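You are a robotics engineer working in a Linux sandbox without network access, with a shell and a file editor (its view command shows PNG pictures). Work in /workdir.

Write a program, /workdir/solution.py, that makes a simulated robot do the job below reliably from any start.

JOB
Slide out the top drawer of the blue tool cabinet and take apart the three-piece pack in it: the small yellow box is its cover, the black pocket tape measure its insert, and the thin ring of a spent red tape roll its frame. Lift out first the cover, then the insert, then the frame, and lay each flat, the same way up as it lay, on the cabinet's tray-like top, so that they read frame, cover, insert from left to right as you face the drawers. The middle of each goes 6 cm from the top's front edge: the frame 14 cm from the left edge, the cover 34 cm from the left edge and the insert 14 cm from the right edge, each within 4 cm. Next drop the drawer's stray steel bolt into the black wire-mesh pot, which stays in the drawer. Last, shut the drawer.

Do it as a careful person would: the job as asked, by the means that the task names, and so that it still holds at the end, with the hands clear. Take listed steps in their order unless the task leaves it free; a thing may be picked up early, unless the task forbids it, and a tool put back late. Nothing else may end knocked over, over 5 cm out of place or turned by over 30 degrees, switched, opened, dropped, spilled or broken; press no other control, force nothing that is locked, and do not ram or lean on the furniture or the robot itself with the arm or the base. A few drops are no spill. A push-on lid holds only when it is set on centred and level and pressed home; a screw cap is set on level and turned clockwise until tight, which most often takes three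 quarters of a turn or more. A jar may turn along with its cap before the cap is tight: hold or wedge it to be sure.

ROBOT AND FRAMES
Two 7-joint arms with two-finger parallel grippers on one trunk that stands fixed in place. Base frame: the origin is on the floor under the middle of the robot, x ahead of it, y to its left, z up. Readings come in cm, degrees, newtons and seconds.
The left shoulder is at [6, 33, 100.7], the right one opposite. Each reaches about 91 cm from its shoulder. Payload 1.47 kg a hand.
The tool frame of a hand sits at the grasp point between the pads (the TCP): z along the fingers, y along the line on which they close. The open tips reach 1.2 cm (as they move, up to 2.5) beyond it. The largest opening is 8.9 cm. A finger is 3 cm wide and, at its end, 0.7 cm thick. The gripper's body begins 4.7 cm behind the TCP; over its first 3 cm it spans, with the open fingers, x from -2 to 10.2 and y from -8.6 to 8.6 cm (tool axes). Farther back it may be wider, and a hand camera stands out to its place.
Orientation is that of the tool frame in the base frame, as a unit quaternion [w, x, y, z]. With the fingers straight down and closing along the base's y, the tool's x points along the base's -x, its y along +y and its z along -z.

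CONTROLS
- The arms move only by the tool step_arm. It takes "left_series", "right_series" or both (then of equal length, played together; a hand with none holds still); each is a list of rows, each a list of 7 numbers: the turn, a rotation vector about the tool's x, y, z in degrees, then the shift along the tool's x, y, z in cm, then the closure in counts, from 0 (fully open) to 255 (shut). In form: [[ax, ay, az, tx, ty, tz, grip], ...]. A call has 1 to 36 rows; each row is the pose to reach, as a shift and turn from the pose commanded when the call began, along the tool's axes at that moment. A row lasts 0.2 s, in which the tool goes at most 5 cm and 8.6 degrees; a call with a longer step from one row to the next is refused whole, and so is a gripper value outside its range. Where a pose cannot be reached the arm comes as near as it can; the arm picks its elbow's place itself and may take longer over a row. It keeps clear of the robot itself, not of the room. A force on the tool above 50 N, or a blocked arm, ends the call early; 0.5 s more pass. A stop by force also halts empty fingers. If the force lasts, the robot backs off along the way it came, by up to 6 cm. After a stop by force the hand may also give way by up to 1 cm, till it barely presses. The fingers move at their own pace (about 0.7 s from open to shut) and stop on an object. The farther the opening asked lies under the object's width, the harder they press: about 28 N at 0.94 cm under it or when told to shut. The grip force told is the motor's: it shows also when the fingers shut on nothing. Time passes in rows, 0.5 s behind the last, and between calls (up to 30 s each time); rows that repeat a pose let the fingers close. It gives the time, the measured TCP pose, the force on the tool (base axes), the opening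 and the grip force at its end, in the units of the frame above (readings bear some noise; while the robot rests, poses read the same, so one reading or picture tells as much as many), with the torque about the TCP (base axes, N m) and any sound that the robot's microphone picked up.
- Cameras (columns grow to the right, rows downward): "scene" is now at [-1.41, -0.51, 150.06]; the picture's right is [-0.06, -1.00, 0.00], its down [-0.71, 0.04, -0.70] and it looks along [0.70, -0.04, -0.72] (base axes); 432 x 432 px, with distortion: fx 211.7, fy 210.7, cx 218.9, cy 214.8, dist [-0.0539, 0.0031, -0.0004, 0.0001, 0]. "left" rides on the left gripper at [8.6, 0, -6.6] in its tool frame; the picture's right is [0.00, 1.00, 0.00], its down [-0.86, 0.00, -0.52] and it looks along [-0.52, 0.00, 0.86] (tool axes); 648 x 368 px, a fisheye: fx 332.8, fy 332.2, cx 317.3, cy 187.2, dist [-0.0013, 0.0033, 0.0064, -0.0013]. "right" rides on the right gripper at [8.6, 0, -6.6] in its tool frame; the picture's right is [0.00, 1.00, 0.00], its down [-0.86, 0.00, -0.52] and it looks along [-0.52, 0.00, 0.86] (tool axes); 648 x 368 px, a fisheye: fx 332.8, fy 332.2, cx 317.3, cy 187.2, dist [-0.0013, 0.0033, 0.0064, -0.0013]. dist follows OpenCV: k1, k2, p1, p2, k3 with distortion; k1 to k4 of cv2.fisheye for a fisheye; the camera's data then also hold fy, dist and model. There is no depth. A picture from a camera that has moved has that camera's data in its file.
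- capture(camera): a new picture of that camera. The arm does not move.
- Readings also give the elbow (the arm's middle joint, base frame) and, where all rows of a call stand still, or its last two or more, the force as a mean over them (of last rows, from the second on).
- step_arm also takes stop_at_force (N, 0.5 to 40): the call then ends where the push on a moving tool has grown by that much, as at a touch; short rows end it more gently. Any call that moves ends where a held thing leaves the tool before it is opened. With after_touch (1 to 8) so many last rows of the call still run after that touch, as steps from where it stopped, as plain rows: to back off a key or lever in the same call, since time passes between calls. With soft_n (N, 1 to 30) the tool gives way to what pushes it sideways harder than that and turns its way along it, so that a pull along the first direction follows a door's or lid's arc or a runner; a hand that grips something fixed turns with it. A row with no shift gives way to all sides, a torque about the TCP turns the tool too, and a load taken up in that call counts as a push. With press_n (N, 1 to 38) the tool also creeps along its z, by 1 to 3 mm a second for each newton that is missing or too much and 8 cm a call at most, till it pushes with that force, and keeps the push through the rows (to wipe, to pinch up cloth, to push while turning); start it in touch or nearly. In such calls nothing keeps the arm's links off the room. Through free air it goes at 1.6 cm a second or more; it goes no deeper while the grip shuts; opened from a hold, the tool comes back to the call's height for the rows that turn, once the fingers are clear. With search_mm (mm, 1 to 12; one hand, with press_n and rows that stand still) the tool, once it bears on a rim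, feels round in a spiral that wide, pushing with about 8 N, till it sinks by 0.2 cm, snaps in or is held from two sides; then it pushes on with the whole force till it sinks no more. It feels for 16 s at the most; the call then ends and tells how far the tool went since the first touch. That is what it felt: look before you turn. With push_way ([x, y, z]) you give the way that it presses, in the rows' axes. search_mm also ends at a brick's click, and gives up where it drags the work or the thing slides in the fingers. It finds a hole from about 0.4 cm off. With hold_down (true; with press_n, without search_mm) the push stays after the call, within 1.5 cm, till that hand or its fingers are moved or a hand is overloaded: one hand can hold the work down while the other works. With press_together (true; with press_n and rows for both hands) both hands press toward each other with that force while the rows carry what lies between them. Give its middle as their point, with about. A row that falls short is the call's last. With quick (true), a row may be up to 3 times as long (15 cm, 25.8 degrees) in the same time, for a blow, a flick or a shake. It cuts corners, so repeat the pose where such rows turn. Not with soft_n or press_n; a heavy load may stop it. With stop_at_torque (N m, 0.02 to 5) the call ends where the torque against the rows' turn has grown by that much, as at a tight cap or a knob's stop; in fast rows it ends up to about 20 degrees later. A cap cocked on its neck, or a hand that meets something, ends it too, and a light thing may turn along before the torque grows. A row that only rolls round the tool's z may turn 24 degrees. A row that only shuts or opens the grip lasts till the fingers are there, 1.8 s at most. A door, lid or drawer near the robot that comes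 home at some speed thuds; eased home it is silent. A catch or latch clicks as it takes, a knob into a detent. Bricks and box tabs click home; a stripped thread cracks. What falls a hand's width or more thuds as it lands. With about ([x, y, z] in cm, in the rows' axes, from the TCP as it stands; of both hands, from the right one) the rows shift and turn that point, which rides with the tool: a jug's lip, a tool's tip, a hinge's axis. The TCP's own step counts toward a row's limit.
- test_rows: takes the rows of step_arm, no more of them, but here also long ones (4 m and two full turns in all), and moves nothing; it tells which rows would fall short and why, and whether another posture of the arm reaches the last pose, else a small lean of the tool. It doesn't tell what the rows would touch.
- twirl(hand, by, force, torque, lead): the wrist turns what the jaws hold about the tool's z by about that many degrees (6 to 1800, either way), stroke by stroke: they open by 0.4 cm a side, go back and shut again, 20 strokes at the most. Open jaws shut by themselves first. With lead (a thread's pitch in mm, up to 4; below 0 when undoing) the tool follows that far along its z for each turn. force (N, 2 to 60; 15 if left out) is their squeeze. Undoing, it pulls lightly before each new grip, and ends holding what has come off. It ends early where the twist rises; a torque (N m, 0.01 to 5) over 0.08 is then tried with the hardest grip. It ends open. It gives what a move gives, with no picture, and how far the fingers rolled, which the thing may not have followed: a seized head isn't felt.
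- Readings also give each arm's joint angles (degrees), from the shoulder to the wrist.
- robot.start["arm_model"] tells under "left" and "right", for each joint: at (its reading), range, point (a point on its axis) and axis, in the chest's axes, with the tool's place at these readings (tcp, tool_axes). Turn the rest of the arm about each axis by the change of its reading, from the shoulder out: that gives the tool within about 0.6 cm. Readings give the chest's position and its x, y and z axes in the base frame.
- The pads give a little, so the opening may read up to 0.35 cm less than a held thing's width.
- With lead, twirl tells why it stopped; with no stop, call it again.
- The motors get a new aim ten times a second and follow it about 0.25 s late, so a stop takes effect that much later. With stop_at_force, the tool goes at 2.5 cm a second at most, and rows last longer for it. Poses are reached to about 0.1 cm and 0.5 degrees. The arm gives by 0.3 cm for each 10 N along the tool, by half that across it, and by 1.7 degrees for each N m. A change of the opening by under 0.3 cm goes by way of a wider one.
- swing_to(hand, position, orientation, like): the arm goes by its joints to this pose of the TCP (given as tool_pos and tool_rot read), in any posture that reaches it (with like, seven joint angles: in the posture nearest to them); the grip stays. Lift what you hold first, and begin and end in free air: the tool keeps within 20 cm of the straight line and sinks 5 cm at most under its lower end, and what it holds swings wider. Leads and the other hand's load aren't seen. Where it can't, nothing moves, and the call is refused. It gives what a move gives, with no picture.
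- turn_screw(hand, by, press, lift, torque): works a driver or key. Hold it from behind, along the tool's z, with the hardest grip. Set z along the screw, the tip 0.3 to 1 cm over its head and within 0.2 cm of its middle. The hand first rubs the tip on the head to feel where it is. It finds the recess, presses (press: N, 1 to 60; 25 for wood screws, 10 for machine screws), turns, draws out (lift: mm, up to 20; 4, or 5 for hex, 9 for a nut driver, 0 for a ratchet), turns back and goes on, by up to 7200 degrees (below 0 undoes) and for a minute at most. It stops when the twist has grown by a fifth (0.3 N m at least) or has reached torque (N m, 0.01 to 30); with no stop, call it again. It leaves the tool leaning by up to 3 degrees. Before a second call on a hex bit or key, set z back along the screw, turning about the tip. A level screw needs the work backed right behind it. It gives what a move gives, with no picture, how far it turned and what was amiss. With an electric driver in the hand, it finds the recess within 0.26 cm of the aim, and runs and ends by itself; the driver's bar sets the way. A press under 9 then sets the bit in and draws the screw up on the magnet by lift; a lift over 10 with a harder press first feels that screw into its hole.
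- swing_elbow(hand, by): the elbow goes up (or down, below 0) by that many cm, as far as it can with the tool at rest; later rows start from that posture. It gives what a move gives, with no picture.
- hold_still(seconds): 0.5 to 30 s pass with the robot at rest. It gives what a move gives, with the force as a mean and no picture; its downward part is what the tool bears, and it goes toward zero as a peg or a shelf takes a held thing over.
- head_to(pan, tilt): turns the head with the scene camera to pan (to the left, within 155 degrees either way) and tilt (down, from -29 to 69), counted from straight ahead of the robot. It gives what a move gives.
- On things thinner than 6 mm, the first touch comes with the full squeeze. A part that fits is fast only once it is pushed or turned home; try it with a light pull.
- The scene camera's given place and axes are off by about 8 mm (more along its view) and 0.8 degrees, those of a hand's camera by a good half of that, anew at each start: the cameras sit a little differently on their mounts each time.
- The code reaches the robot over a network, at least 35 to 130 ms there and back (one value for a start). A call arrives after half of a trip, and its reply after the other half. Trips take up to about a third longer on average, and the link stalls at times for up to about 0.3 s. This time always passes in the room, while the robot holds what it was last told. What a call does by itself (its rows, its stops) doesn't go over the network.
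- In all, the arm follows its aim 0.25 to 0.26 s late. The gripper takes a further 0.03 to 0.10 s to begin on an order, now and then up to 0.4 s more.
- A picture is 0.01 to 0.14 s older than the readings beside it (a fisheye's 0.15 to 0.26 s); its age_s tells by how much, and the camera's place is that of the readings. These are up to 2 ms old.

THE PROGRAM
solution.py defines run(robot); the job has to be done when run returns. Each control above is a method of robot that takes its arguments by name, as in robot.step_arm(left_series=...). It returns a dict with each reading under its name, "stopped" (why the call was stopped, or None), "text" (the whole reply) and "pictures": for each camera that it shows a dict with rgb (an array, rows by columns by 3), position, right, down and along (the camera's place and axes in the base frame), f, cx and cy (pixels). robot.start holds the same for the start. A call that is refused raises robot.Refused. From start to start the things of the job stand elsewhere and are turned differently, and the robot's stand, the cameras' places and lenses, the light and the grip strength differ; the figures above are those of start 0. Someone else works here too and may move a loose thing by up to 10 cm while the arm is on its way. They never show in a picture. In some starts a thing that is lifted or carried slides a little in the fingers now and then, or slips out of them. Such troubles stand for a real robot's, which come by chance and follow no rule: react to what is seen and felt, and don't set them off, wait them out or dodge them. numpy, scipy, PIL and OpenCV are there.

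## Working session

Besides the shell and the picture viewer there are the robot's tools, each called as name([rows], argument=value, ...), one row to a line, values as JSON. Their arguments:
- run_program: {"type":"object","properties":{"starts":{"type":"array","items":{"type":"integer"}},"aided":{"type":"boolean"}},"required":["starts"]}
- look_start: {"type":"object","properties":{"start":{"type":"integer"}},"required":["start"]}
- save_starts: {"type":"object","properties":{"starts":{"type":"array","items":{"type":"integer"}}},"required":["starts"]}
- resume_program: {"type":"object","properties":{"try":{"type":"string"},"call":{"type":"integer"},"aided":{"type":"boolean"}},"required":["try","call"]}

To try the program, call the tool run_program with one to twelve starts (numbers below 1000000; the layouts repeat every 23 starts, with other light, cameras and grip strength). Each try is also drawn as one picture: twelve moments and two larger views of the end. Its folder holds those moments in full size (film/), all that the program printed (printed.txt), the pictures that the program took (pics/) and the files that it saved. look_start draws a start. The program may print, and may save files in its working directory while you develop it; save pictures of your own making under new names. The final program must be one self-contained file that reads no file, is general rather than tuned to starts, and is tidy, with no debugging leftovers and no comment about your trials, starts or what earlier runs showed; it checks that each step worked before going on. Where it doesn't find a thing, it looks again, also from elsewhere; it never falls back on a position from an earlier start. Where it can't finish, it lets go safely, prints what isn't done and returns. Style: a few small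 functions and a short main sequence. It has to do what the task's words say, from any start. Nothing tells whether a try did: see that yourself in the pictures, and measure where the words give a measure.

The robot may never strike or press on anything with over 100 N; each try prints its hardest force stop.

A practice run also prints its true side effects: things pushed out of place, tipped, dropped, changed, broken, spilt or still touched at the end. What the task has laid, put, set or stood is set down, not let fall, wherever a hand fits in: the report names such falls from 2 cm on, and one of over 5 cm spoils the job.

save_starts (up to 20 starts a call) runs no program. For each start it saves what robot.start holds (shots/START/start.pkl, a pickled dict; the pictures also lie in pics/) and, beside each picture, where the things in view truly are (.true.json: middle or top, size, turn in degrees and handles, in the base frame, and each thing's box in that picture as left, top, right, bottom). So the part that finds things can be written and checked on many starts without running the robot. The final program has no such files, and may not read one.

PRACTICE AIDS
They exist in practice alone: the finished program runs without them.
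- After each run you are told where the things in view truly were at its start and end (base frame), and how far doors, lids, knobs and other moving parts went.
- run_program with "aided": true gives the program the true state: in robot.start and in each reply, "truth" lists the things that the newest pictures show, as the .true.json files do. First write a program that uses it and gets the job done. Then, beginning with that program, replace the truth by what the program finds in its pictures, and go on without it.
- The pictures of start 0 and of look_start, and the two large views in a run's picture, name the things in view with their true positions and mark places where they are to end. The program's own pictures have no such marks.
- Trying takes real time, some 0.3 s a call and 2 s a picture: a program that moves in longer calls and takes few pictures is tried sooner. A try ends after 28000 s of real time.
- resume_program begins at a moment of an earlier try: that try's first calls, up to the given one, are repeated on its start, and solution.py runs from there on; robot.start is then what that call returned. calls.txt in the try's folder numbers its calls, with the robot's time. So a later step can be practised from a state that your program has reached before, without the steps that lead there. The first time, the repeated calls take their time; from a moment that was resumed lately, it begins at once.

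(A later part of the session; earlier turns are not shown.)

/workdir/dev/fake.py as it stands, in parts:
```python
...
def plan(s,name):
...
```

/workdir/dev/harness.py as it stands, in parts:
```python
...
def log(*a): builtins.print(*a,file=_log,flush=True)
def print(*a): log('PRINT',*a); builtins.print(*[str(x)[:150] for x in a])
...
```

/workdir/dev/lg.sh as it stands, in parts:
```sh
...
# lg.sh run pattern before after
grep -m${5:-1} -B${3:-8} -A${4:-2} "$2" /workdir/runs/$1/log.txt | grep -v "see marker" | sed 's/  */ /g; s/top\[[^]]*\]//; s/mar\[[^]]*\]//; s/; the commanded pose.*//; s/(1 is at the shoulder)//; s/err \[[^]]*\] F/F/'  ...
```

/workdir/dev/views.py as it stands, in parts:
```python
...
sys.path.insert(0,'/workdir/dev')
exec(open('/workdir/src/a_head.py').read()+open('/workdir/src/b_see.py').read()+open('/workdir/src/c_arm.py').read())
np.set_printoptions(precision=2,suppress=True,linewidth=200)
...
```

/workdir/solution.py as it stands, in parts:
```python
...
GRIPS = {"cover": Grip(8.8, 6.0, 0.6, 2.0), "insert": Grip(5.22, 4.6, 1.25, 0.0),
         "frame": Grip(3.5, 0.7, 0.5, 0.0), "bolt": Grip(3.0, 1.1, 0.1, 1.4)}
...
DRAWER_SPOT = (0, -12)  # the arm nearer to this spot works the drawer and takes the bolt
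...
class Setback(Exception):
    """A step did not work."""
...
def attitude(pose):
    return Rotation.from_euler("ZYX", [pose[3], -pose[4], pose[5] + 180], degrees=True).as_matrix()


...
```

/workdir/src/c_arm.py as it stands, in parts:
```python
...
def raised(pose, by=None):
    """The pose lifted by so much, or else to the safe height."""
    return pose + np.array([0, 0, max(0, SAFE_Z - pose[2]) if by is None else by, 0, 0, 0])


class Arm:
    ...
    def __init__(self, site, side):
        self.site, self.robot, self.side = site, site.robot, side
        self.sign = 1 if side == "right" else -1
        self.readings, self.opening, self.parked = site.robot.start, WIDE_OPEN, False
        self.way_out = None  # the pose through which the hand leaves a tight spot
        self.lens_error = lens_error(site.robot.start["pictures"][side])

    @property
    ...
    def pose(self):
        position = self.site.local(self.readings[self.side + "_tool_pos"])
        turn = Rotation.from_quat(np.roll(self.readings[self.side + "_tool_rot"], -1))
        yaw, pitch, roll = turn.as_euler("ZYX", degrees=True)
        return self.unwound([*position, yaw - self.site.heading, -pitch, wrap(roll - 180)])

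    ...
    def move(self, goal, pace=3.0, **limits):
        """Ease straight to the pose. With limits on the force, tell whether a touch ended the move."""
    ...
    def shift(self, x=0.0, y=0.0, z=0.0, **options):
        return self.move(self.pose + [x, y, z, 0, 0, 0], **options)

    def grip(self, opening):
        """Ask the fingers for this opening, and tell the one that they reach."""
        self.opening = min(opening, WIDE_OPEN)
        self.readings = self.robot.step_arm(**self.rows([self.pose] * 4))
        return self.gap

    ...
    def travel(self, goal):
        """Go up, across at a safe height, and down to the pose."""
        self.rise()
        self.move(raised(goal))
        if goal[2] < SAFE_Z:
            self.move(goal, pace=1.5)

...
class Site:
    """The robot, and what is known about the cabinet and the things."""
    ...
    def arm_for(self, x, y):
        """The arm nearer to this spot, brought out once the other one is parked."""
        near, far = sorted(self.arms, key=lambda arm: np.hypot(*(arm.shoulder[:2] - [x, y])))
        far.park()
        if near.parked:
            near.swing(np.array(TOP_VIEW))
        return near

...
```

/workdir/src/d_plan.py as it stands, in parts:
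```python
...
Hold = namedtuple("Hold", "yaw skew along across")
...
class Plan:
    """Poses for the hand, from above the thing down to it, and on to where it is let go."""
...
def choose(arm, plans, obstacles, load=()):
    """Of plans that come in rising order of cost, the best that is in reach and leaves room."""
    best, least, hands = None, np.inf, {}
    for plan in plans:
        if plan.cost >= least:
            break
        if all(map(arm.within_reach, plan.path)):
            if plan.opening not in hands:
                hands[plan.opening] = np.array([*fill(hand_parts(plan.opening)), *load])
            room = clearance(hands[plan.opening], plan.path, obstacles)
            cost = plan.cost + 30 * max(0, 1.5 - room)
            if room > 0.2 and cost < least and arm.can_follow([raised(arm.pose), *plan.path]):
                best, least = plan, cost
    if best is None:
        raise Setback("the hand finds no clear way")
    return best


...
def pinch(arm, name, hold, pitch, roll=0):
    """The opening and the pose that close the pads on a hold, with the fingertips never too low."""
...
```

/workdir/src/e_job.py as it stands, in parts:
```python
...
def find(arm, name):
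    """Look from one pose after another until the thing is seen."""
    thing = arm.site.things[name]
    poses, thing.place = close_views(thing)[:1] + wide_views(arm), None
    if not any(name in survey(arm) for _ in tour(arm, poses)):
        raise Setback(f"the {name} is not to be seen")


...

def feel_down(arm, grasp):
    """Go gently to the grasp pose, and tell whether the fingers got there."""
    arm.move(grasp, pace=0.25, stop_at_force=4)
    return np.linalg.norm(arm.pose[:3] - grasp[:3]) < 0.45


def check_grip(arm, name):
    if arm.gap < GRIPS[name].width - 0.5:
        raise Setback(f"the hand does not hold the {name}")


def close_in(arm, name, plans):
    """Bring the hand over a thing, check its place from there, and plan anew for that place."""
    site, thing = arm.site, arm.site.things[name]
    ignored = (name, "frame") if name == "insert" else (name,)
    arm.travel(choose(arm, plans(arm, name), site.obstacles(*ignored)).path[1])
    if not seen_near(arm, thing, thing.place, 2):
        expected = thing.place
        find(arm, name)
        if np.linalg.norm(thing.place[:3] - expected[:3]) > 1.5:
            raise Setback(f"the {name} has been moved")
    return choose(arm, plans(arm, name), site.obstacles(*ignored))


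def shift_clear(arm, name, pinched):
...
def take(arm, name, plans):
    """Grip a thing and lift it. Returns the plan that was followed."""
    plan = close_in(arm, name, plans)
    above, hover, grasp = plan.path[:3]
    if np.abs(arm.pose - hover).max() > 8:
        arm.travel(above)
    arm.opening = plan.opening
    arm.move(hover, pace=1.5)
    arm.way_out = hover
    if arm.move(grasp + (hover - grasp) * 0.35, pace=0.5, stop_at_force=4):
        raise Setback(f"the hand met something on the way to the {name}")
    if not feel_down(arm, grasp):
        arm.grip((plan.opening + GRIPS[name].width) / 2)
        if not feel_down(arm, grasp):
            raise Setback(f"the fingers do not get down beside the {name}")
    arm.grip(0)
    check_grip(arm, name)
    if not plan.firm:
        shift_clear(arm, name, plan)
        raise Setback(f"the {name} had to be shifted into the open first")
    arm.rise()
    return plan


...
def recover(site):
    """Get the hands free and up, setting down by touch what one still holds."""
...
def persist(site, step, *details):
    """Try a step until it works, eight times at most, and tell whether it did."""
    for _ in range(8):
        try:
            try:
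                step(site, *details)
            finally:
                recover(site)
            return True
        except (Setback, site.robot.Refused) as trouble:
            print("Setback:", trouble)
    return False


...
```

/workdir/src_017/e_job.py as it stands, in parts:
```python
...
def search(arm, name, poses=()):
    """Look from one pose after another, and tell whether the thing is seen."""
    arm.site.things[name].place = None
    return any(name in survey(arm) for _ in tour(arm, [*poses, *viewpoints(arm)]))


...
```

run_program(starts=[115,116,118,119,121,122,123,125,126,130,131,135], aided=true)

```text
start 115: the program ran to its end; ended at 304 s after 135 calls; force stops 0; side effects: none; picture: runs/021_start115/film.png
truly, at the start (base frame, cm): top tool cabinet drawer middle [81.2, 5.0, 85.2], slid to 0.0 (shut 0.0, open 37.5); tool cabinet top top [91.8, 5.0, 96.0], turned -90.0 degrees
truly, at the end (base frame, cm): top tool cabinet drawer middle [81.2, 5.0, 85.2], slid to -0.0 (shut 0.0, open 37.5); washer box middle [76.3, 5.1, 97.5], turned -179.0 degrees; tool cabinet top top [91.8, 5.0, 96.0], turned -90.0 degrees; pocket tape measure middle [75.4, -14.9, 97.3], turned -179.0 degrees; spent tape roll middle [76.4, 24.9, 97.0], turned 174.0 degrees; bolt middle [98.3, -17.3, 83.2], turned 13.0 degrees; pen pot middle [98.2, -17.7, 86.8], turned 79.0 degrees
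truly, parts that move: top tool cabinet drawer slides from 0 (shut) to 375 (open) mm: 0 at the start, 0 to 375 on the way, -0 at the end; second tool cabinet drawer slides from 0 (shut) to 375 (open) mm: 0 at the start, 0 to 0 on the way, 0 at the end; third tool cabinet drawer slides from 0 (shut) to 375 (open) mm: 0 at the start, 0 to 0 on the way, 0 at the end
The job is done.

start 116: the program ran to its end; ended at 312 s after 140 calls; force stops 0; side effects: none; picture: runs/021_start116/film.png
truly, at the start (base frame, cm): top tool cabinet drawer middle [81.2, 5.0, 85.2], slid to 0.0 (shut 0.0, open 37.5); tool cabinet top top [91.8, 5.0, 96.0], turned -90.0 degrees
truly, at the end (base frame, cm): top tool cabinet drawer middle [81.2, 5.0, 85.2], slid to -0.0 (shut 0.0, open 37.5); washer box middle [75.6, 5.0, 97.5], turned -180.0 degrees; tool cabinet top top [91.8, 5.0, 96.0], turned -90.0 degrees; pocket tape measure middle [74.3, -15.1, 97.3], turned 180.0 degrees; spent tape roll middle [75.8, 25.0, 97.0], turned -160.0 degrees; pen pot middle [96.9, -9.4, 86.8], turned 162.0 degrees
truly, parts that move: top tool cabinet drawer slides from 0 (shut) to 375 (open) mm: 0 at the start, 0 to 375 on the way, -0 at the end; second tool cabinet drawer slides from 0 (shut) to 375 (open) mm: 0 at the start, 0 to 0 on the way, 0 at the end; third tool cabinet drawer slides from 0 (shut) to 375 (open) mm: 0 at the start, 0 to 0 on the way, 0 at the end
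The job is done.

start 118: the program ran to its end; ended at 328 s after 150 calls; force stops 0; side effects: none; picture: runs/021_start118/film.png
truly, at the start (base frame, cm): top tool cabinet drawer middle [81.2, 5.0, 85.2], slid to 0.0 (shut 0.0, open 37.5); tool cabinet top top [91.8, 5.0, 96.0], turned -90.0 degrees
truly, at the end (base frame, cm): top tool cabinet drawer middle [81.2, 5.0, 85.2], slid to -0.0 (shut 0.0, open 37.5); washer box middle [76.3, 4.6, 97.5], turned -180.0 degrees; tool cabinet top top [91.8, 5.0, 96.0], turned -90.0 degrees; pocket tape measure middle [75.0, -15.3, 97.3], turned -180.0 degrees; spent tape roll middle [76.4, 24.3, 97.0], turned 173.0 degrees
truly, parts that move: top tool cabinet drawer slides from 0 (shut) to 375 (open) mm: 0 at the start, 0 to 375 on the way, -0 at the end; second tool cabinet drawer slides from 0 (shut) to 375 (open) mm: 0 at the start, 0 to 0 on the way, 0 at the end; third tool cabinet drawer slides from 0 (shut) to 375 (open) mm: 0 at the start, 0 to 0 on the way, 0 at the end
The job is done.

start 119: the program ran to its end; ended at 426 s after 190 calls; force stops 0; side effects: none; picture: runs/021_start119/film.png
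truly, at the start (base frame, cm): top tool cabinet drawer middle [81.2, 5.0, 85.2], slid to 0.0 (shut 0.0, open 37.5); tool cabinet top top [91.8, 5.0, 96.0], turned -90.0 degrees
truly, at the end (base frame, cm): top tool cabinet drawer middle [81.2, 5.0, 85.2], slid to -0.0 (shut 0.0, open 37.5); washer box middle [76.7, 4.9, 97.5], turned 166.0 degrees; tool cabinet top top [91.8, 5.0, 96.0], turned -90.0 degrees; pocket tape measure middle [74.9, -15.1, 97.3], turned -164.0 degrees; spent tape roll middle [75.9, 24.8, 97.0], turned 176.0 degrees
truly, parts that move: top tool cabinet drawer slides from 0 (shut) to 375 (open) mm: 0 at the start, 0 to 375 on the way, -0 at the end; second tool cabinet drawer slides from 0 (shut) to 375 (open) mm: 0 at the start, 0 to 0 on the way, 0 at the end; third tool cabinet drawer slides from 0 (shut) to 375 (open) mm: 0 at the start, 0 to 0 on the way, 0 at the end; fourth tool cabinet drawer slides from 0 (shut) to 375 (open) mm: 0 at the start, 0 to 0 on the way, 0 at the end
Setback: the bolt had to be shifted into the open first
Setback: the hand does not hold the bolt
The job is done.

start 121: the program ran to its end; ended at 375 s after 164 calls; force stops 0; side effects: none; picture: runs/021_start121/film.png
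truly, at the start (base frame, cm): top tool cabinet drawer middle [86.2, 0.0, 85.2], slid to 0.0 (shut 0.0, open 37.5); tool cabinet top top [96.8, 0.0, 96.0], turned -90.0 degrees
truly, at the end (base frame, cm): top tool cabinet drawer middle [86.2, 0.0, 85.2], slid to -0.0 (shut 0.0, open 37.5); washer box middle [80.8, 0.4, 97.5], turned -179.0 degrees; tool cabinet top top [96.8, 0.0, 96.0], turned -90.0 degrees; pocket tape measure middle [79.8, -19.7, 97.3], turned -179.0 degrees; spent tape roll middle [80.9, 20.4, 97.0], turned -176.0 degrees
truly, parts that move: top tool cabinet drawer slides from 0 (shut) to 375 (open) mm: 0 at the start, 0 to 375 on the way, -0 at the end; second tool cabinet drawer slides from 0 (shut) to 375 (open) mm: 0 at the start, 0 to 0 on the way, 0 at the end; third tool cabinet drawer slides from 0 (shut) to 375 (open) mm: 0 at the start, 0 to 0 on the way, 0 at the end; fourth tool cabinet drawer slides from 0 (shut) to 375 (open) mm: 0 at the start, 0 to 0 on the way, 0 at the end
Setback: the bolt had to be shifted into the open first
The job is done.

start 122: the program ran to its end; ended at 576 s after 238 calls; force stops 0; side effects: none; picture: runs/021_start122/film.png
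truly, at the start (base frame, cm): top tool cabinet drawer middle [81.2, 0.0, 85.2], slid to 0.0 (shut 0.0, open 37.5); tool cabinet top top [91.8, 0.0, 96.0], turned -90.0 degrees
truly, at the end (base frame, cm): top tool cabinet drawer middle [43.7, 0.0, 85.2], slid to 37.5 (shut 0.0, open 37.5); washer box middle [76.7, 0.3, 97.5], turned 164.0 degrees; tool cabinet top top [91.8, 0.0, 96.0], turned -90.0 degrees; pocket tape measure middle [74.7, -19.7, 97.3], turned 179.0 degrees; spent tape roll middle [76.4, 20.5, 97.0], turned -175.0 degrees; bolt middle [36.4, -22.7, 82.8], turned -35.0 degrees; pen pot middle [56.9, -25.2, 86.8], turned 21.0 degrees
truly, parts that move: top tool cabinet drawer slides from 0 (shut) to 375 (open) mm: 0 at the start, 0 to 375 on the way, 375 at the end; second tool cabinet drawer slides from 0 (shut) to 375 (open) mm: 0 at the start, 0 to 0 on the way, 0 at the end; third tool cabinet drawer slides from 0 (shut) to 375 (open) mm: 0 at the start, 0 to 0 on the way, 0 at the end
Setback: the right hand did not get through: stopped in row 4 (right hand): the held thing left the tool; the commanded pose is now the measured one
Setback: the right hand did not get through: stopped in row 4 (right hand): the held thing left the tool; the commanded pose is now the measured one
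Setback: the right hand did not get through: stopped in row 3 (right hand): the held thing left the tool; the commanded pose is now the measured one
Setback: the fingers do not get down beside the bolt
Setback: the right hand did not get through: stopped in row 2 (right hand): the held thing left the tool; the commanded pose is now the measured one
Setback: the hand does not hold the bolt
Setback: the right hand did not get through: stopped in row 4 (right hand): the held thing left the tool; the commanded pose is now the measured one
Setback: the hand does not hold the bolt
Not done: drop the bolt into the pot; check the pieces; shut the drawer; check the pieces once more

start 123: the program ran to its end; ended at 333 s after 159 calls; force stops 0; side effects: none; picture: runs/021_start123/film.png
truly, at the start (base frame, cm): top tool cabinet drawer middle [76.2, 0.0, 85.2], slid to 0.0 (shut 0.0, open 37.5); tool cabinet top top [86.8, 0.0, 96.0], turned -90.0 degrees
truly, at the end (base frame, cm): top tool cabinet drawer middle [76.2, 0.0, 85.2], slid to -0.0 (shut 0.0, open 37.5); washer box middle [72.0, 0.5, 97.5], turned 165.0 degrees; tool cabinet top top [86.8, 0.0, 96.0], turned -90.0 degrees; pocket tape measure middle [70.0, -19.4, 97.3], turned -180.0 degrees; spent tape roll middle [71.3, 20.5, 97.0], turned -177.0 degrees
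truly, parts that move: top tool cabinet drawer slides from 0 (shut) to 375 (open) mm: 0 at the start, 0 to 375 on the way, -0 at the end; second tool cabinet drawer slides from 0 (shut) to 375 (open) mm: 0 at the start, 0 to 0 on the way, 0 at the end; third tool cabinet drawer slides from 0 (shut) to 375 (open) mm: 0 at the start, 0 to 0 on the way, 0 at the end
The job is done.

start 125: the program ran to its end; ended at 300 s after 134 calls; force stops 0; side effects: none; picture: runs/021_start125/film.png
truly, at the start (base frame, cm): top tool cabinet drawer middle [81.2, 5.0, 85.2], slid to 0.0 (shut 0.0, open 37.5); tool cabinet top top [91.8, 5.0, 96.0], turned -90.0 degrees
truly, at the end (base frame, cm): top tool cabinet drawer middle [81.2, 5.0, 85.2], slid to -0.0 (shut 0.0, open 37.5); washer box middle [76.2, 4.0, 97.5], turned -180.0 degrees; tool cabinet top top [91.8, 5.0, 96.0], turned -90.0 degrees; pocket tape measure middle [74.8, -16.0, 97.3], turned -180.0 degrees; spent tape roll middle [76.4, 24.2, 97.0], turned -173.0 degrees; bolt middle [99.8, -19.7, 83.2], turned 56.0 degrees; pen pot middle [100.1, -19.8, 86.8], turned 82.0 degrees
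truly, parts that move: top tool cabinet drawer slides from 0 (shut) to 375 (open) mm: 0 at the start, 0 to 375 on the way, -0 at the end; second tool cabinet drawer slides from 0 (shut) to 375 (open) mm: 0 at the start, 0 to 0 on the way, 0 at the end; third tool cabinet drawer slides from 0 (shut) to 375 (open) mm: 0 at the start, 0 to 0 on the way, 0 at the end
The job is done.

start 126: the program ran to its end; ended at 296 s after 135 calls; force stops 0; side effects: none; picture: runs/021_start126/film.png
truly, at the start (base frame, cm): top tool cabinet drawer middle [81.2, 5.0, 85.2], slid to 0.0 (shut 0.0, open 37.5); tool cabinet top top [91.8, 5.0, 96.0], turned -90.0 degrees
truly, at the end (base frame, cm): top tool cabinet drawer middle [81.2, 5.0, 85.2], slid to -0.0 (shut 0.0, open 37.5); washer box middle [76.2, 5.0, 97.5], turned -180.0 degrees; tool cabinet top top [91.8, 5.0, 96.0], turned -90.0 degrees; pocket tape measure middle [74.9, -15.4, 97.3], turned 180.0 degrees; spent tape roll middle [76.3, 25.1, 97.0], turned -170.0 degrees; bolt middle [99.8, -21.5, 85.1], turned -128.0 degrees; pen pot middle [99.6, -19.8, 86.8], turned 123.0 degrees
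truly, parts that move: top tool cabinet drawer slides from 0 (shut) to 375 (open) mm: 0 at the start, 0 to 375 on the way, -0 at the end; second tool cabinet drawer slides from 0 (shut) to 375 (open) mm: 0 at the start, 0 to 0 on the way, 0 at the end; third tool cabinet drawer slides from 0 (shut) to 375 (open) mm: 0 at the start, 0 to 0 on the way, 0 at the end
The job is done.

start 130: the program ran to its end; ended at 400 s after 175 calls; force stops 0; side effects: none; picture: runs/021_start130/film.png
truly, at the start (base frame, cm): top tool cabinet drawer middle [81.2, 5.0, 85.2], slid to 0.0 (shut 0.0, open 37.5); tool cabinet top top [91.8, 5.0, 96.0], turned -90.0 degrees
truly, at the end (base frame, cm): top tool cabinet drawer middle [81.2, 5.0, 85.2], slid to -0.0 (shut 0.0, open 37.5); washer box middle [76.3, 4.8, 97.5], turned 180.0 degrees; tool cabinet top top [91.8, 5.0, 96.0], turned -90.0 degrees; pocket tape measure middle [74.7, -15.2, 97.3], turned 180.0 degrees; spent tape roll middle [76.6, 25.1, 97.0], turned -175.0 degrees
truly, parts that move: top tool cabinet drawer slides from 0 (shut) to 375 (open) mm: 0 at the start, 0 to 375 on the way, -0 at the end; second tool cabinet drawer slides from 0 (shut) to 375 (open) mm: 0 at the start, 0 to 0 on the way, 0 at the end; third tool cabinet drawer slides from 0 (shut) to 375 (open) mm: 0 at the start, 0 to 0 on the way, 0 at the end
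Setback: the bolt had to be shifted into the open first
The job is done.

start 131: the program ran to its end; ended at 325 s after 147 calls; force stops 0; side effects: none; picture: runs/021_start131/film.png
truly, at the start (base frame, cm): top tool cabinet drawer middle [76.2, 5.0, 85.2], slid to 0.0 (shut 0.0, open 37.5); tool cabinet top top [86.8, 5.0, 96.0], turned -90.0 degrees
truly, at the end (base frame, cm): top tool cabinet drawer middle [76.2, 5.0, 85.2], slid to -0.0 (shut 0.0, open 37.5); washer box middle [71.0, 5.8, 97.5], turned -180.0 degrees; tool cabinet top top [86.8, 5.0, 96.0], turned -90.0 degrees; pocket tape measure middle [69.6, -14.2, 97.3], turned -180.0 degrees; spent tape roll middle [71.1, 25.7, 97.0], turned 177.0 degrees
truly, parts that move: top tool cabinet drawer slides from 0 (shut) to 375 (open) mm: 0 at the start, 0 to 375 on the way, -0 at the end; second tool cabinet drawer slides from 0 (shut) to 375 (open) mm: 0 at the start, 0 to 0 on the way, 0 at the end; third tool cabinet drawer slides from 0 (shut) to 375 (open) mm: 0 at the start, 0 to 0 on the way, 0 at the end
The job is done.

start 135: the program ran to its end; ended at 326 s after 142 calls; force stops 0; side effects: none; picture: runs/021_start135/film.png
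truly, at the start (base frame, cm): top tool cabinet drawer middle [76.2, 5.0, 85.2], slid to 0.0 (shut 0.0, open 37.5); tool cabinet top top [86.8, 5.0, 96.0], turned -90.0 degrees
truly, at the end (base frame, cm): top tool cabinet drawer middle [76.2, 5.0, 85.2], slid to -0.0 (shut 0.0, open 37.5); washer box middle [71.0, 5.1, 97.5], turned -180.0 degrees; tool cabinet top top [86.8, 5.0, 96.0], turned -90.0 degrees; pocket tape measure middle [69.8, -14.8, 97.3], turned -180.0 degrees; spent tape roll middle [71.3, 24.9, 97.0], turned 177.0 degrees; bolt middle [93.8, 2.1, 83.0], turned 95.0 degrees; pen pot middle [93.6, 1.5, 86.8], turned 62.0 degrees
truly, parts that move: top tool cabinet drawer slides from 0 (shut) to 375 (open) mm: 0 at the start, 0 to 375 on the way, -0 at the end; second tool cabinet drawer slides from 0 (shut) to 375 (open) mm: 0 at the start, 0 to 0 on the way, 0 at the end; third tool cabinet drawer slides from 0 (shut) to 375 (open) mm: 0 at the start, 0 to 0 on the way, 0 at the end
The job is done.
```

```bash
cd /workdir; python dev/drops.py 021 | cut -c1-170; echo; awk '/VIEW 1[1-9]|VIEW [2-9][0-9]/{f=1} f' runs/021_start122/log.txt | grep -v "see pot\|see insert\|see frame\|see cover\|see marker\|105.5 \|104.5 " | sed 's/  */ /g; s/cov\[.*bol/bol/; s/ pot\[.*//; s/; the commanded pose.*//; s/err \[[^]]*\] F/F/; s/J \[[^]]*\]//; s/stopped in row [0-9]* (right hand)://' | cut -c1-130 | grep -v "103.5 " | head -120
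```

```text
021_start115 dirOK True head+x False gpitch 0.0 drop [-8.7, -22.7, 96.3, 15.0, 0.0, 0.0] pot [-8.8, -22.7] end [-8.7, -22.3, 82.3] IN
021_start116 dirOK True head+x False gpitch 10.0 drop [-8.8, -14.4, 97.0, 30.0, 0.0, 0.0] pot [-8.8, -14.4] end [-8.5, -14.5, 81.2] IN
021_start118 dirOK True head+x False gpitch 10.0 drop [-24.7, -20.6, 97.0, 30.0, 0.0, 0.0] pot [-25.1, -20.5] end [-26.0, -21.2, 81.8] IN
021_start119 dirOK True head+x False gpitch 0.0 drop [-5.5, -25.9, 96.3, 15.0, 0.0, 0.0] pot [-5.5, -25.9] end [-4.6, -26.3, 81.2] IN
021_start121 dirOK True head+x False gpitch 0.0 drop [-12.9, 2.3, 97.5, 30.0, 60.0, 0.0] pot [-11.5, 3.1] end [-12.8, 2.5, 82.1] IN
021_start123 dirOK True head+x True gpitch -10.0 drop [-3.8, -25.5, 100.1, 90.0, 0.0, 0.0] pot [-3.9, -25.9] end [-4.4, -25.6, 81.6] IN
021_start125 dirOK True head+x False gpitch 0.0 drop [-6.7, -24.2, 96.3, 15.0, 0.0, 0.0] pot [-6.8, -24.1] end [-6.7, -23.7, 82.3] IN
021_start126 dirOK True head+x True gpitch 0.0 drop [-6.7, -24.7, 96.3, 15.0, 0.0, 0.0] pot [-6.9, -24.5] end [-7.0, -26.3, 82.0] IN
021_start130 dirOK True head+x False gpitch 0.0 drop [-15.3, -16.2, 96.3, 30.0, 0.0, 0.0] pot [-15.5, -16.0] end [-15.3, -15.8, 82.3] IN
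021_start131 dirOK True head+x False gpitch -10.0 drop [-10.1, -21.4, 97.5, 15.0, 60.0, 0.0] pot [-8.3, -21.1] end [-6.6, -22.5, 81.5] IN
021_start135 dirOK True head+x False gpitch 0.0 drop [-7.9, -3.9, 96.3, 30.0, 0.0, 0.0] pot [-7.8, -3.9] end [-7.6, -3.2, 81.6] IN

90 VIEW 11 D 38.1 D37.5 bol[-32.4,-22.9,81.9,-70.6,0.0]
 see bolt [-31.95 -22.85 81.9 105.8 ] 0.59 err [ 0.48 0.02 0. -3.6 ]
93 VIEW 12 D 38.1 D37.5 bol[-32.4,-22.9,81.9,-70.6,0.0]
 see bolt [-32.2 -22.9 81.9 111.4] 0.74 err [ 0.23 -0.03 0. 2. ]
 plan cost 98.0 room 0.45 open 3.0 [-31.45 -22.93 85.31 111.4 20. 16. ] 6.7 s
97 t219.8 move right [-28.4 -24.6 92.5 111.4 20. 16. ] F [-0.2, -0.1, 0.5] gap 8.89  
98 VIEW 13 D 38.1 D37.5 bol[-32.4,-22.9,81.9,-70.6,0.0]
 see bolt [-32.25 -23.1 81.9 111.4 ] 0.75 err [ 0.18 -0.23 0. 2. ]
 plan cost 98.0 room 0.4 open 3.0 [-31.5 -23.13 85.31 111.4 20. 16. ] 7.5 s
100 t229.0 move right [-28.5 -24.8 92.5 111.4 20. 16. ] F [-0.1, -0.6, 0.3] gap 2.95  
101 t232.6 move right [-30.4 -23.7 87.8 111.4 20. 16. ] F [0.1, -0.3, 0.7] gap 2.95  4 
102 t236.0 move right [-31.5 -23.1 85.3 111.4 20. 16. ] F [-0.6, 0.3, 0.4] gap 2.95  4 
103 t237.7 grip right 0.0 err F [-0.3, 0.3, 7.1] gap 0.0  
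104 t239.0 move right [-28.5 -24.8 92.5 111.4 20. 16. ] F [0.2, 0.2, -0.6] gap 0.0   the held thing left the tool
PRINT Setback: the right hand did not get through:  the held thing left the tool
108 VIEW 14 D 38.1 D37.5 bol[-32.3,-22.9,81.9,-69.6,0.0]
111 VIEW 15 D 38.1 D37.5 bol[-32.3,-22.9,81.9,-69.6,0.0]
 see bolt [-32.1 -22.95 81.9 111.4 ] 0.73 err [ 0.23 -0.09 0. 1. ]
 plan cost 98.0 room 0.55 open 3.0 [-31.35 -22.98 85.31 111.4 20. 16. ] 6.5 s
115 t270.4 move right [-28.3 -24.6 92.5 111.4 20. 16. ] F [0.5, 0.6, -0.2] gap 0.0  
116 VIEW 16 D 38.1 D37.5 bol[-32.3,-22.9,81.9,-69.6,0.0]
 see bolt [-32.15 -23.1 81.9 111.4 ] 0.74 err [ 0.18 -0.24 0. 1. ]
 plan cost 98.0 room 0.5 open 3.0 [-31.4 -23.13 85.31 111.4 20. 16. ] 5.3 s
118 t277.4 move right [-28.4 -24.8 92.5 111.4 20. 16. ] F [0.8, 0.2, 0.3] gap 2.96  
119 t281.0 move right [-30.3 -23.7 87.8 111.4 20. 16. ] F [-0.4, 0.1, -0.4] gap 2.96  4 
120 t284.5 move right [-31.4 -23.1 85.3 111.4 20. 16. ] F [-0.4, 0.8, -0.6] gap 2.96  4 
121 t286.1 grip right 0.0 err F [0.7, -0.2, 7.2] gap 0.0  
122 t287.2 move right [-28.4 -24.8 92.5 111.4 20. 16. ] F [0.6, 1.4, -0.1] gap 0.0   the held thing left the tool
PRINT Setback: the right hand did not get through:  the held thing left the tool
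126 VIEW 17 D 38.1 D37.5 bol[-32.3,-22.9,81.9,-67.6,0.0]
129 VIEW 18 D 38.1 D37.5 bol[-32.3,-22.9,81.9,-67.6,0.0]
 see bolt [-32.1 -22.9 81.9 112.8] 0.74 err [ 0.23 -0.04 0. 0.4 ]
 plan cost 98.0 room 0.62 open 3.0 [-31.35 -22.92 85.31 112.8 20. 16. ] 5.2 s
134 t317.1 move right [-28.3 -24.5 92.5 112.8 20. 16. ] F [-0.4, -0.3, 0.4] gap 0.0  
135 VIEW 19 D 38.1 D37.5 bol[-32.3,-22.9,81.9,-67.6,0.0]
 see bolt [-32.15 -23.05 81.9 112.8 ] 0.75 err [ 0.18 -0.19 0. 0.4 ]
 plan cost 98.0 room 0.57 open 3.0 [-31.4 -23.07 85.31 112.8 20. 16. ] 4.7 s
138 t323.6 move right [-28.3 -24.6 92.5 112.8 20. 16. ] F [0.4, -0.3, 0.2] gap 3.02  
139 t327.2 move right [-30.3 -23.6 87.8 112.8 20. 16. ] F [0.5, 0.0, -1.1] gap 3.02  4 
140 t330.7 move right [-31.4 -23.1 85.3 112.8 20. 16. ] F [-0.5, -0.5, 0.2] gap 3.02  4 
141 t332.5 grip right 0.0 err F [0.0, 0.3, 2.5] gap 0.86  
143 t339.1 move right [-31.4 -23.1 85.6 112.8 20. 16. ] F [0.5, -1.0, 5.0] gap 0.0  8  TOUCH
PRINT Setback: the right hand did not get through:  the held thing left the tool
148 VIEW 20 D 38.1 D37.5 bol[-32.5,-22.9,81.9,-65.6,0.0]
151 VIEW 21 D 38.1 D37.5 bol[-32.5,-22.9,81.9,-65.6,0.0]
 see bolt [-32.25 -22.85 81.9 115.8 ] 0.75 err [0.28 0.02 0. 1.4 ]
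 plan cost 86.0 room 0.25 open 8.0 [-32.06 -22.76 84.51 25.8 -20. 0. ] 4.0 s
154 t365.5 move right [-29.6 -21.6 92. 25.8 -20. 0. ] F [-0.9, -0.3, -0.2] gap 0.0  
155 VIEW 22 D 38.1 D37.5 bol[-32.5,-22.9,81.9,-65.6,0.0]
 see bolt [-32.3 -22.95 81.9 115.8 ] 0.61 err [ 0.23 -0.08 0. 1.4 ]
 plan cost 86.0 room 0.2 open 8.0 [-32.11 -22.86 84.51 25.8 -20. 0. ] 3.5 s
157 t370.6 move right [-29.6 -21.7 92. 25.8 -20. 0. ] F [0.4, 0.3, -0.1] gap 8.02  
158 t374.2 move right [-31.2 -22.4 87.1 25.8 -20. 0. ] F [0.0, -0.8, 0.2] gap 8.02  4 
159 t377.0 move right [-32.1 -22.9 84.5 25.8 -20. 0. ] F [1.1, -0.1, -1.1] gap 8.02  4  TOUCH
160 t378.8 grip right 4.6 err F [0.2, 0.6, 0.0] gap 4.57  
161 t380.0 move right [-32.1 -22.9 84.5 25.8 -20. 0. ] F [-0.7, 0.1, 0.8] gap 4.57  4  TOUCH
162 t382.8 move right [-29.6 -21.7 92. 25.8 -20. 0. ] F [-0.1, -0.8, -0.1] gap 4.57  
PRINT Setback: the fingers do not get down beside the bolt
166 VIEW 23 D 38.1 D37.5 bol[-32.4,-23.7,81.9,-70.6,0.0]
 see bolt [-32.1 -23.6 81.9 108.6] 0.65 err [ 0.32 0.07 0. -0.8 ]
169 VIEW 24 D 38.1 D37.5 bol[-32.4,-23.7,81.9,-70.6,0.0]
 see bolt [-32.2 -23.7 81.9 110. ] 0.74 err [ 0.22 -0.03 0. 0.6 ]
 plan cost 109.0 room 0.36 open 3.0 [-31.02 -24.93 85.19 110. 10. 16. ] 6.3 s
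172 t410.5 move right [-28.5 -25.4 92.8 110. 10. 16. ] F [-0.1, 0.1, -0.2] gap 8.88  
173 VIEW 25 D 38.1 D37.5 bol[-32.4,-23.7,81.9,-70.6,0.0]
 see bolt [-32.25 -23.9 81.9 110. ] 0.75 err [ 0.17 -0.23 0. 0.6 ]
 plan cost 109.0 room 0.3 open 3.0 [-31.07 -25.13 85.19 110. 10. 16. ] 6.4 s
175 t418.5 move right [-28.5 -25.6 92.8 110. 10. 16. ] F [1.0, -0.5, -0.5] gap 2.94  
176 t422.1 move right [-30.2 -25.3 87.8 110. 10. 16. ] F [-0.4, -0.8, 0.2] gap 2.94  4 
177 t425.7 move right [-31.1 -25.1 85.2 110. 10. 16. ] F [-0.7, 0.7, 0.6] gap 2.94  4 
178 t427.4 grip right 0.0 err F [0.4, 0.6, 3.8] gap 0.01  
179 t428.2 move right [-28.5 -25.6 92.8 110. 10. 16. ] F [-0.6, -0.7, 1.4] gap 0.01   the held thing left the tool
PRINT Setback: the right hand did not get through:  the held thing left the tool
183 VIEW 26 D 38.1 D37.5 bol[-32.5,-23.6,81.9,-72.6,0.0]
186 VIEW 27 D 38.1 D37.5 bol[-32.5,-23.6,81.9,-72.6,0.0]
 see bolt [-32.25 -23.65 81.9 108.6 ] 0.74 err [ 0.27 -0.08 0. 1.2 ]
 plan cost 109.0 room 0.31 open 3.0 [-31.11 -24.9 85.19 108.6 10. 16. ] 6.4 s
189 t460.1 move right [-28.6 -25.5 92.8 108.6 10. 16. ] F [0.5, -0.3, 0.4] gap 0.01  
190 VIEW 28 D 38.1 D37.5 bol[-32.5,-23.6,81.9,-72.6,0.0]
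 see bolt [-32.3 -23.9 81.9 108.6] 0.75 err [ 0.22 -0.33 0. 1.2 ]
 plan cost 109.0 room 0.26 open 3.0 [-31.16 -25.15 85.19 108.6 10. 16. ] 5.2 s
192 t466.9 move right [-28.6 -25.7 92.8 108.6 10. 16. ] F [-0.2, -0.4, 0.2] gap 3.01  
193 t470.5 move right [-30.3 -25.4 87.8 108.6 10. 16. ] F [-0.1, -0.3, -0.3] gap 3.01  4 
194 t474.1 move right [-31.2 -25.2 85.2 108.6 10. 16. ] F [0.0, -0.2, 0.9] gap 3.01  4 
195 t475.8 grip right 0.0 err F [0.5, -0.4, 3.2] gap 0.0  
196 t478.6 move right [-28.6 -25.7 92.8 108.6 10. 16. ] F [-0.2, 0.0, 0.8] gap 0.0  
PRINT Setback: the hand does not hold the bolt
200 VIEW 29 D 38.1 D37.5 bol[-33.0,-23.7,81.9,-72.6,0.0]
 see bolt None 0.47 err 
203 VIEW 30 D 38.1 D37.5 bol[-33.0,-23.7,81.9,-72.6,0.0]
 see bolt [-32.65 -23.8 81.9 108.6 ] 0.74 err [ 0.37 -0.13 0. 1.2 ]
 plan cost 152.5 room 0.37 open 6.5 [-31.72 -23.88 84.97 -26.4 -10. -8. ] 9.9 s
207 t509.4 move right [-30. -23.5 92.8 -26.4 -10. -8. ] F [0.2, 0.5, 0.4] gap 8.85  
208 VIEW 31 D 38.1 D37.5 bol[-33.0,-23.7,81.9,-72.6,0.0]
 see bolt [-32.8 -23.8 81.9 110. ] 0.75 err [ 0.22 -0.13 0. 2.6 ]
 plan cost 152.5 room 0.42 open 6.5 [-31.87 -23.85 84.97 -25. -10. -8. ] 9.8 s
211 t520.8 move right [-30.2 -23.4 92.8 -25. -10. -8. ] F [-0.8, 0.1, 0.5] gap 6.49  
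212 t524.4 move right [-31.3 -23.7 87.7 -25. -10. -8. ] F [-0.4, -0.1, -0.4] gap 6.49  4 
213 t528.0 move right [-31.9 -23.9 85. -25. -10. -8. ] F [0.4, -0.5, -0.7] gap 6.49  4 
214 t529.7 grip right 0.0 err F [1.4, 0.5, 10.8] gap 0.0  
215 t531.0 move right [-30.2 -23.4 92.8 -25. -10. -8. ] F [-0.6, 0.0, 0.5] gap 0.0   the held thing left the tool
PRINT Setback: the right hand did not get through:  the held thing left the tool
219 VIEW 32 D 38.1 D37.5 bol[-32.7,-23.7,81.3,-31.6,40.0]
222 VIEW 33 D 38.1 D37.5 bol[-32.7,-23.7,81.3,-31.6,40.0]
 see bolt [-32.35 -23.65 81.9 151.4 ] 0.77 err [0.37 0.02 0.6 3. ]
 plan cost 64.0 room 0.26 open 3.0 [-32.04 -23.43 84.97 -28.6 -10. -8. ] 2.4 s
225 t552.5 move right [-30.3 -23.1 92.8 -28.6 -10. -8. ] F [0.4, 0.8, -0.1] gap 0.0  
226 VIEW 34 D 38.1 D37.5 bol[-32.7,-23.7,81.3,-31.6,40.0]
 see bolt [-32.5 -23.65 81.9 152.8 ] 0.79 err [0.22 0.02 0.6 4.4 ]
 plan cost 98.5 room 1.41 open 3.0 [-31.43 -23.43 85.19 -27.2 -10. -16. ] 2.6 s
233 t562.1 move right [-29.2 -22.1 92.8 -27.2 -10. -16. ] F [0.5, 0.6, -0.7] gap 2.99  
234 t565.7 move right [-30.7 -23. 87.8 -27.2 -10. -16. ] F [-0.1, 0.3, 0.5] gap 2.99  4 
235 t569.3 move right [-31.4 -23.4 85.2 -27.2 -10. -16. ] F [-0.3, 0.4, -0.1] gap 2.99  4 
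236 t571.0 grip right 0.0 err F [0.4, -0.4, 3.8] gap 0.0  
237 t573.8 move right [-29.2 -22.1 92.8 -27.2 -10. -16. ] F [-0.5, 0.5, -0.1] gap 0.0  
PRINT Setback: the hand does not hold the bolt
PRINT Not done: drop the bolt into the pot; check the pieces; shut the drawer; check the pieces once more
```

```bash
cd /workdir; grep -E "^(159|161|102|103|213|235) t" runs/021_start122/log.txt | sed 's/  */ /g' | cut -c1-170; cat > dev/pinches.py <<'EOF'
import re,glob,sys,numpy as np
num=r'-?\d+\.?\d*'
def wrap(a,p=360): return (a+p/2)%p-p/2
for f in sorted(glob.glob(f'/workdir/runs/{sys.argv[1]}_start*/log.txt')):
    L=open(f).read().split('\n'); plan=None; seen=None
    for i,l in enumerate(L):
        if 'VIEW' in l:
            m=re.search(r'bol\[([^]]*)\]',l); tr=eval('['+m[1]+']') if m else None
        if 'see bolt [' in l: seen=i
        if 'plan cost' in l and seen==i-1 and tr and tr[2]<85 and 'VIEW' in L[i-2]:
            p=[float(x) for x in re.findall(num,l)]
            rest=L[i+1:]; end=[k for k,x in enumerate(rest) if 'VIEW' in x or 'PRINT' in x][0]
            g=[x for x in rest[:end] if ' grip ' in x]
            if not g or (p[0]<30 and '-a' not in sys.argv): continue
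            print(f.split('/')[-2],'bolt',tr[:2],'room',p[1],'skew %3.0f'%wrap(p[6]-tr[3],180),'yaw',p[6],'pitch',p[7],'roll',p[8],'gaps',[re.search(r'gap (\S+)',x)[1] for x in g],rest[end][6:60] if 'PRINT' in rest[end] else '')
EOF
python dev/pinches.py '0[12][8901]' | grep -v "^01[01]"
```

```text
102 t236.0 move right [-31.5 -23.1 85.3 111.4 20. 16. ] err [-0.03 0.01 -0.01 -0.03 -0.03 -0.23] F [-0.6, 0.3, 0.4] gap 2.95 J [ 98 -29 -87 138 -12 64 -90] 4 
103 t237.7 grip right 0.0 err F [-0.3, 0.3, 7.1] gap 0.0 J [ 98 -29 -86 138 -12 64 -90] 
159 t377.0 move right [-32.1 -22.9 84.5 25.8 -20. 0. ] err [ 0.29 0.11 0.62 -0.2 0.02 -0.14] F [1.1, -0.1, -1.1] gap 8.02 J [ 82 -2 -61 137 -4 64 -2] 4 stopped in row 11 
161 t380.0 move right [-32.1 -22.9 84.5 25.8 -20. 0. ] err [ 0.23 0.1 0.56 -0.05 -0.32 -0.04] F [-0.7, 0.1, 0.8] gap 4.57 J [ 82 -2 -61 137 -4 64 -2] 4 stopped in row 4 (
213 t528.0 move right [-31.9 -23.9 85. -25. -10. -8. ] err [-0.01 0.04 0. -0.03 0.25 0.02] F [0.4, -0.5, -0.7] gap 6.49 J [ 89 -22 -70 144 -23 60 61] 4 
235 t569.3 move right [-31.4 -23.4 85.2 -27.2 -10. -16. ] err [ 0.05 -0.01 0.04 0.05 -0.19 0.2 ] F [-0.3, 0.4, -0.1] gap 2.99 J [ 74 -4 -54 138 -7 63 51] 4 
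018_start53 bolt [-32.5, -22.0] room 1.03 skew  49 yaw -22.2 pitch -10.0 roll -8.0 gaps ['0.0'] Setback: the hand does not hold the bolt
018_start53 bolt [-32.7, -21.2] room 0.54 skew  43 yaw -0.8 pitch -10.0 roll 0.0 gaps ['0.95', '6.49'] 
018_start55 bolt [-1.9, 11.7] room 1.43 skew  -4 yaw 54.2 pitch 40.0 roll -16.0 gaps ['0.94', '3.05'] 
018_start61 bolt [-33.2, -11.8] room 0.82 skew  45 yaw -20.6 pitch -10.0 roll 0.0 gaps ['2.08', '6.52'] 
018_start68 bolt [-32.2, -11.0] room 1.73 skew -43 yaw 26.4 pitch -20.0 roll 0.0 gaps ['2.03', '6.56'] 
019_start74 bolt [-4.3, -4.5] room 1.3 skew   0 yaw 158.6 pitch -20.0 roll 0.0 gaps ['0.94'] Setback: the bolt had to be shifted into the open firs
019_start75 bolt [-2.2, -18.5] room 1.58 skew  44 yaw 143.6 pitch -40.0 roll 0.0 gaps ['0.95'] Setback: the bolt had to be shifted into the open firs
019_start76 bolt [-32.0, -22.3] room 0.59 skew -86 yaw 22.8 pitch -20.0 roll 0.0 gaps ['5.72'] Setback: the bolt had to be shifted into the open firs
019_start84 bolt [-32.9, -12.8] room 0.55 skew  45 yaw -20.6 pitch -10.0 roll 0.0 gaps ['2.02'] Setback: the bolt had to be shifted into the open firs
019_start90 bolt [-33.3, 6.4] room 0.76 skew  46 yaw -17.8 pitch -20.0 roll 0.0 gaps ['1.83'] Setback: the bolt had to be shifted into the open firs
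019_start90 bolt [-33.2, 7.7] room 0.9 skew  47 yaw -6.4 pitch -10.0 roll 0.0 gaps ['0.94'] Setback: the bolt had to be shifted into the open firs
019_start91 bolt [-32.1, -12.0] room 1.68 skew -43 yaw 26.4 pitch -20.0 roll 0.0 gaps ['2.04'] Setback: the bolt had to be shifted into the open firs
020_start113 bolt [-34.1, 6.3] room 1.01 skew  45 yaw -17.8 pitch -20.0 roll 0.0 gaps ['1.92', '3.27'] Setback: the bolt had to be shifted into the open firs
020_start113 bolt [-33.0, 8.0] room 1.03 skew  45 yaw -7.8 pitch -10.0 roll 0.0 gaps ['0.95', '2.43'] Setback: the bolt had to be shifted into the open firs
020_start114 bolt [-31.6, -11.8] room 1.61 skew -44 yaw 25.0 pitch -20.0 roll 0.0 gaps ['2.03', '3.56'] Setback: the bolt had to be shifted into the open firs
021_start119 bolt [-4.0, -14.5] room 1.91 skew  50 yaw 130.8 pitch -40.0 roll 0.0 gaps ['0.97', '2.44'] Setback: the bolt had to be shifted into the open firs
021_start121 bolt [-2.0, -18.4] room 1.6 skew  46 yaw 145.0 pitch -40.0 roll 0.0 gaps ['0.96', '2.43'] Setback: the bolt had to be shifted into the open firs
021_start122 bolt [-32.4, -22.9] room 0.4 skew   2 yaw 111.4 pitch 20.0 roll 16.0 gaps ['0.0'] Setback: the right hand did not get through: stopped i
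021_start122 bolt [-32.3, -22.9] room 0.5 skew   1 yaw 111.4 pitch 20.0 roll 16.0 gaps ['0.0'] Setback: the right hand did not get through: stopped i
021_start122 bolt [-32.3, -22.9] room 0.57 skew   0 yaw 112.8 pitch 20.0 roll 16.0 gaps ['0.86'] Setback: the right hand did not get through: stopped i
021_start122 bolt [-32.5, -22.9] room 0.2 skew -89 yaw 25.8 pitch -20.0 roll 0.0 gaps ['4.57'] Setback: the fingers do not get down beside the bolt
021_start122 bolt [-32.4, -23.7] room 0.3 skew   1 yaw 110.0 pitch 10.0 roll 16.0 gaps ['0.01'] Setback: the right hand did not get through: stopped i
021_start122 bolt [-32.5, -23.6] room 0.26 skew   1 yaw 108.6 pitch 10.0 roll 16.0 gaps ['0.0'] Setback: the hand does not hold the bolt
021_start122 bolt [-33.0, -23.7] room 0.42 skew  48 yaw -25.0 pitch -10.0 roll -8.0 gaps ['0.0'] Setback: the right hand did not get through: stopped i
021_start122 bolt [-32.7, -23.7] room 1.41 skew   4 yaw -27.2 pitch -10.0 roll -16.0 gaps ['0.0'] Setback: the hand does not hold the bolt
021_start123 bolt [-29.9, -23.8] room 1.47 skew  14 yaw 43.6 pitch -10.0 roll 0.0 gaps ['0.95'] 
021_start130 bolt [-33.1, -11.9] room 0.69 skew  45 yaw -20.6 pitch -10.0 roll 0.0 gaps ['2.02', '3.57'] Setback: the bolt had to be shifted into the open firs
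```

```bash
cd /workdir; python - <<'EOF'
p='src/e_job.py'; s=open(p).read()
old=s[s.index('def feel_down'):s.index('def check_grip')]
new='''def feel_down(arm, grasp):
    """Go gently to the grasp pose, and tell whether the fingers got there."""
    arm.move(grasp, pace=0.25, stop_at_force=4)
    return np.linalg.norm(arm.pose[:3] - grasp[:3]) < 0.45


def close_on(arm, name, plan):
    """Go down from over a thing and shut the fingers on it."""
    _, hover, grasp = plan.path[:3]
    width = GRIPS[name].width
    if arm.move(grasp + (hover - grasp) * 0.35, pace=0.5, stop_at_force=4):
        raise Setback(f"the hand met something on the way to the {name}")
    if not feel_down(arm, grasp):
        arm.grip((plan.opening + width) / 2)
        if not feel_down(arm, grasp):
            raise Setback(f"the fingers do not get down beside the {name}")
    if name == "bolt" and grasp[5]:  # with the hand rolled, the upper finger would pass over it
        arm.grip(width + 0.8)
        arm.shift(z=-1, pace=0.1, stop_at_force=3)
    arm.grip(0)
    check_grip(arm, name)


'''
s=s.replace(old,new)
# move check_grip before close_on
cg=s[s.index('def check_grip'):s.index('def close_in')]
s=s.replace(cg,'').replace('def close_on',cg+'def close_on')
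old=s[s.index("    above, hover, grasp = plan.path[:3]\n    if np.abs"):s.index("    if not plan.firm:\n        shift_clear")]
new='''    above, hover, grasp = plan.path[:3]
    if np.abs(arm.pose - hover).max() > 8:
        arm.travel(above)
    arm.opening = plan.opening
    arm.move(hover, pace=1.5)
    arm.way_out = hover
    arm.misses.append(grasp)
    close_on(arm, name, plan)
    arm.misses.pop()
'''
s=s.replace(old,new)
s=s.replace("eight times at most","twelve times at most").replace("for _ in range(8):","for _ in range(12):")
open(p,'w').write(s)
p='src/c_arm.py'; s=open(p).read()
s=s.replace('''tight spot
''','''tight spot
        self.misses = []  # the poses at which it has failed to grip
''')
open(p,'w').write(s)
p='src/d_plan.py'; s=open(p).read()
s=s.replace('''            cost = plan.cost + 30 * max(0, 1.5 - room)
''','''            misses = sum((np.abs(pose - miss) < [3, 3, 1.5, 10, 5, 5]).all() for pose in plan.path for miss in arm.misses)
            cost = plan.cost + 30 * max(0, 1.5 - room) + 40 * misses
''')
s=s.replace("misses = sum((np.abs(pose - miss) < [3, 3, 1.5, 10, 5, 5]).all() for pose in plan.path for miss in arm.misses)","misses = sum(all(np.abs(pose - miss) < [3, 3, 2, 10, 5, 5]) for pose in plan.path for miss in arm.misses)")
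open(p,'w').write(s)
EOF
cat > dev/exp_roll.py <<'EOF'

def _run(robot):
    site=Site(robot)
    for st in (find_cabinet,pull_handle,draw_out): persist(site,st)
    arm=site.arm_for(*DRAWER_SPOT); bolt=site.things['bolt']
    cases=[(0,0,16),(0,0,-16),(0,20,16),(0,-20,-16),(0,10,8),(30,-10,8),(-45,-10,-8),(45,-10,-8),(15,0,16),(0,40,-16),(0,0,24),(0,-10,-24),(30,0,16)]
    for skew,pitch,roll in cases:
        def plans(arm,name):
            for h in (0,180):
                o,g=pinch(arm,'bolt',Hold(wrap(bolt.place[3]+h+skew),skew,0,0),pitch,roll)
                hv=g-[*(8*attitude(g)[:,2]),0,0,0]
                yield Plan(h*0.01,o,[raised(hv),hv,g],True)
        try:
            find(arm,'bolt'); plan=close_in(arm,'bolt',plans); above,hover,grasp=plan.path
            if np.abs(arm.pose - hover).max() > 8: arm.travel(above)
            arm.opening=plan.opening; arm.move(hover,pace=1.5); arm.way_out=hover
            close_on(arm,'bolt',plan); dz=arm.pose[2]-grasp[2]; g0=arm.gap
            arm.move(raised(grasp,0.3),pace=.6); arm.shift(z=1.5,pace=.6); g1=arm.gap; arm.shift(z=-1.8,pace=.4,stop_at_force=3)
            print(skew,pitch,roll,'OK',g0,g1,'dz %.2f'%dz)
        except Setback as e: print(skew,pitch,roll,'FAIL',str(e)[:50])
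        try: recover(site)
        except Setback: recover(site)
EOF
dev/mk.sh; cat dev/exp_roll.py >> solution.py
```

```text
(no output)
```

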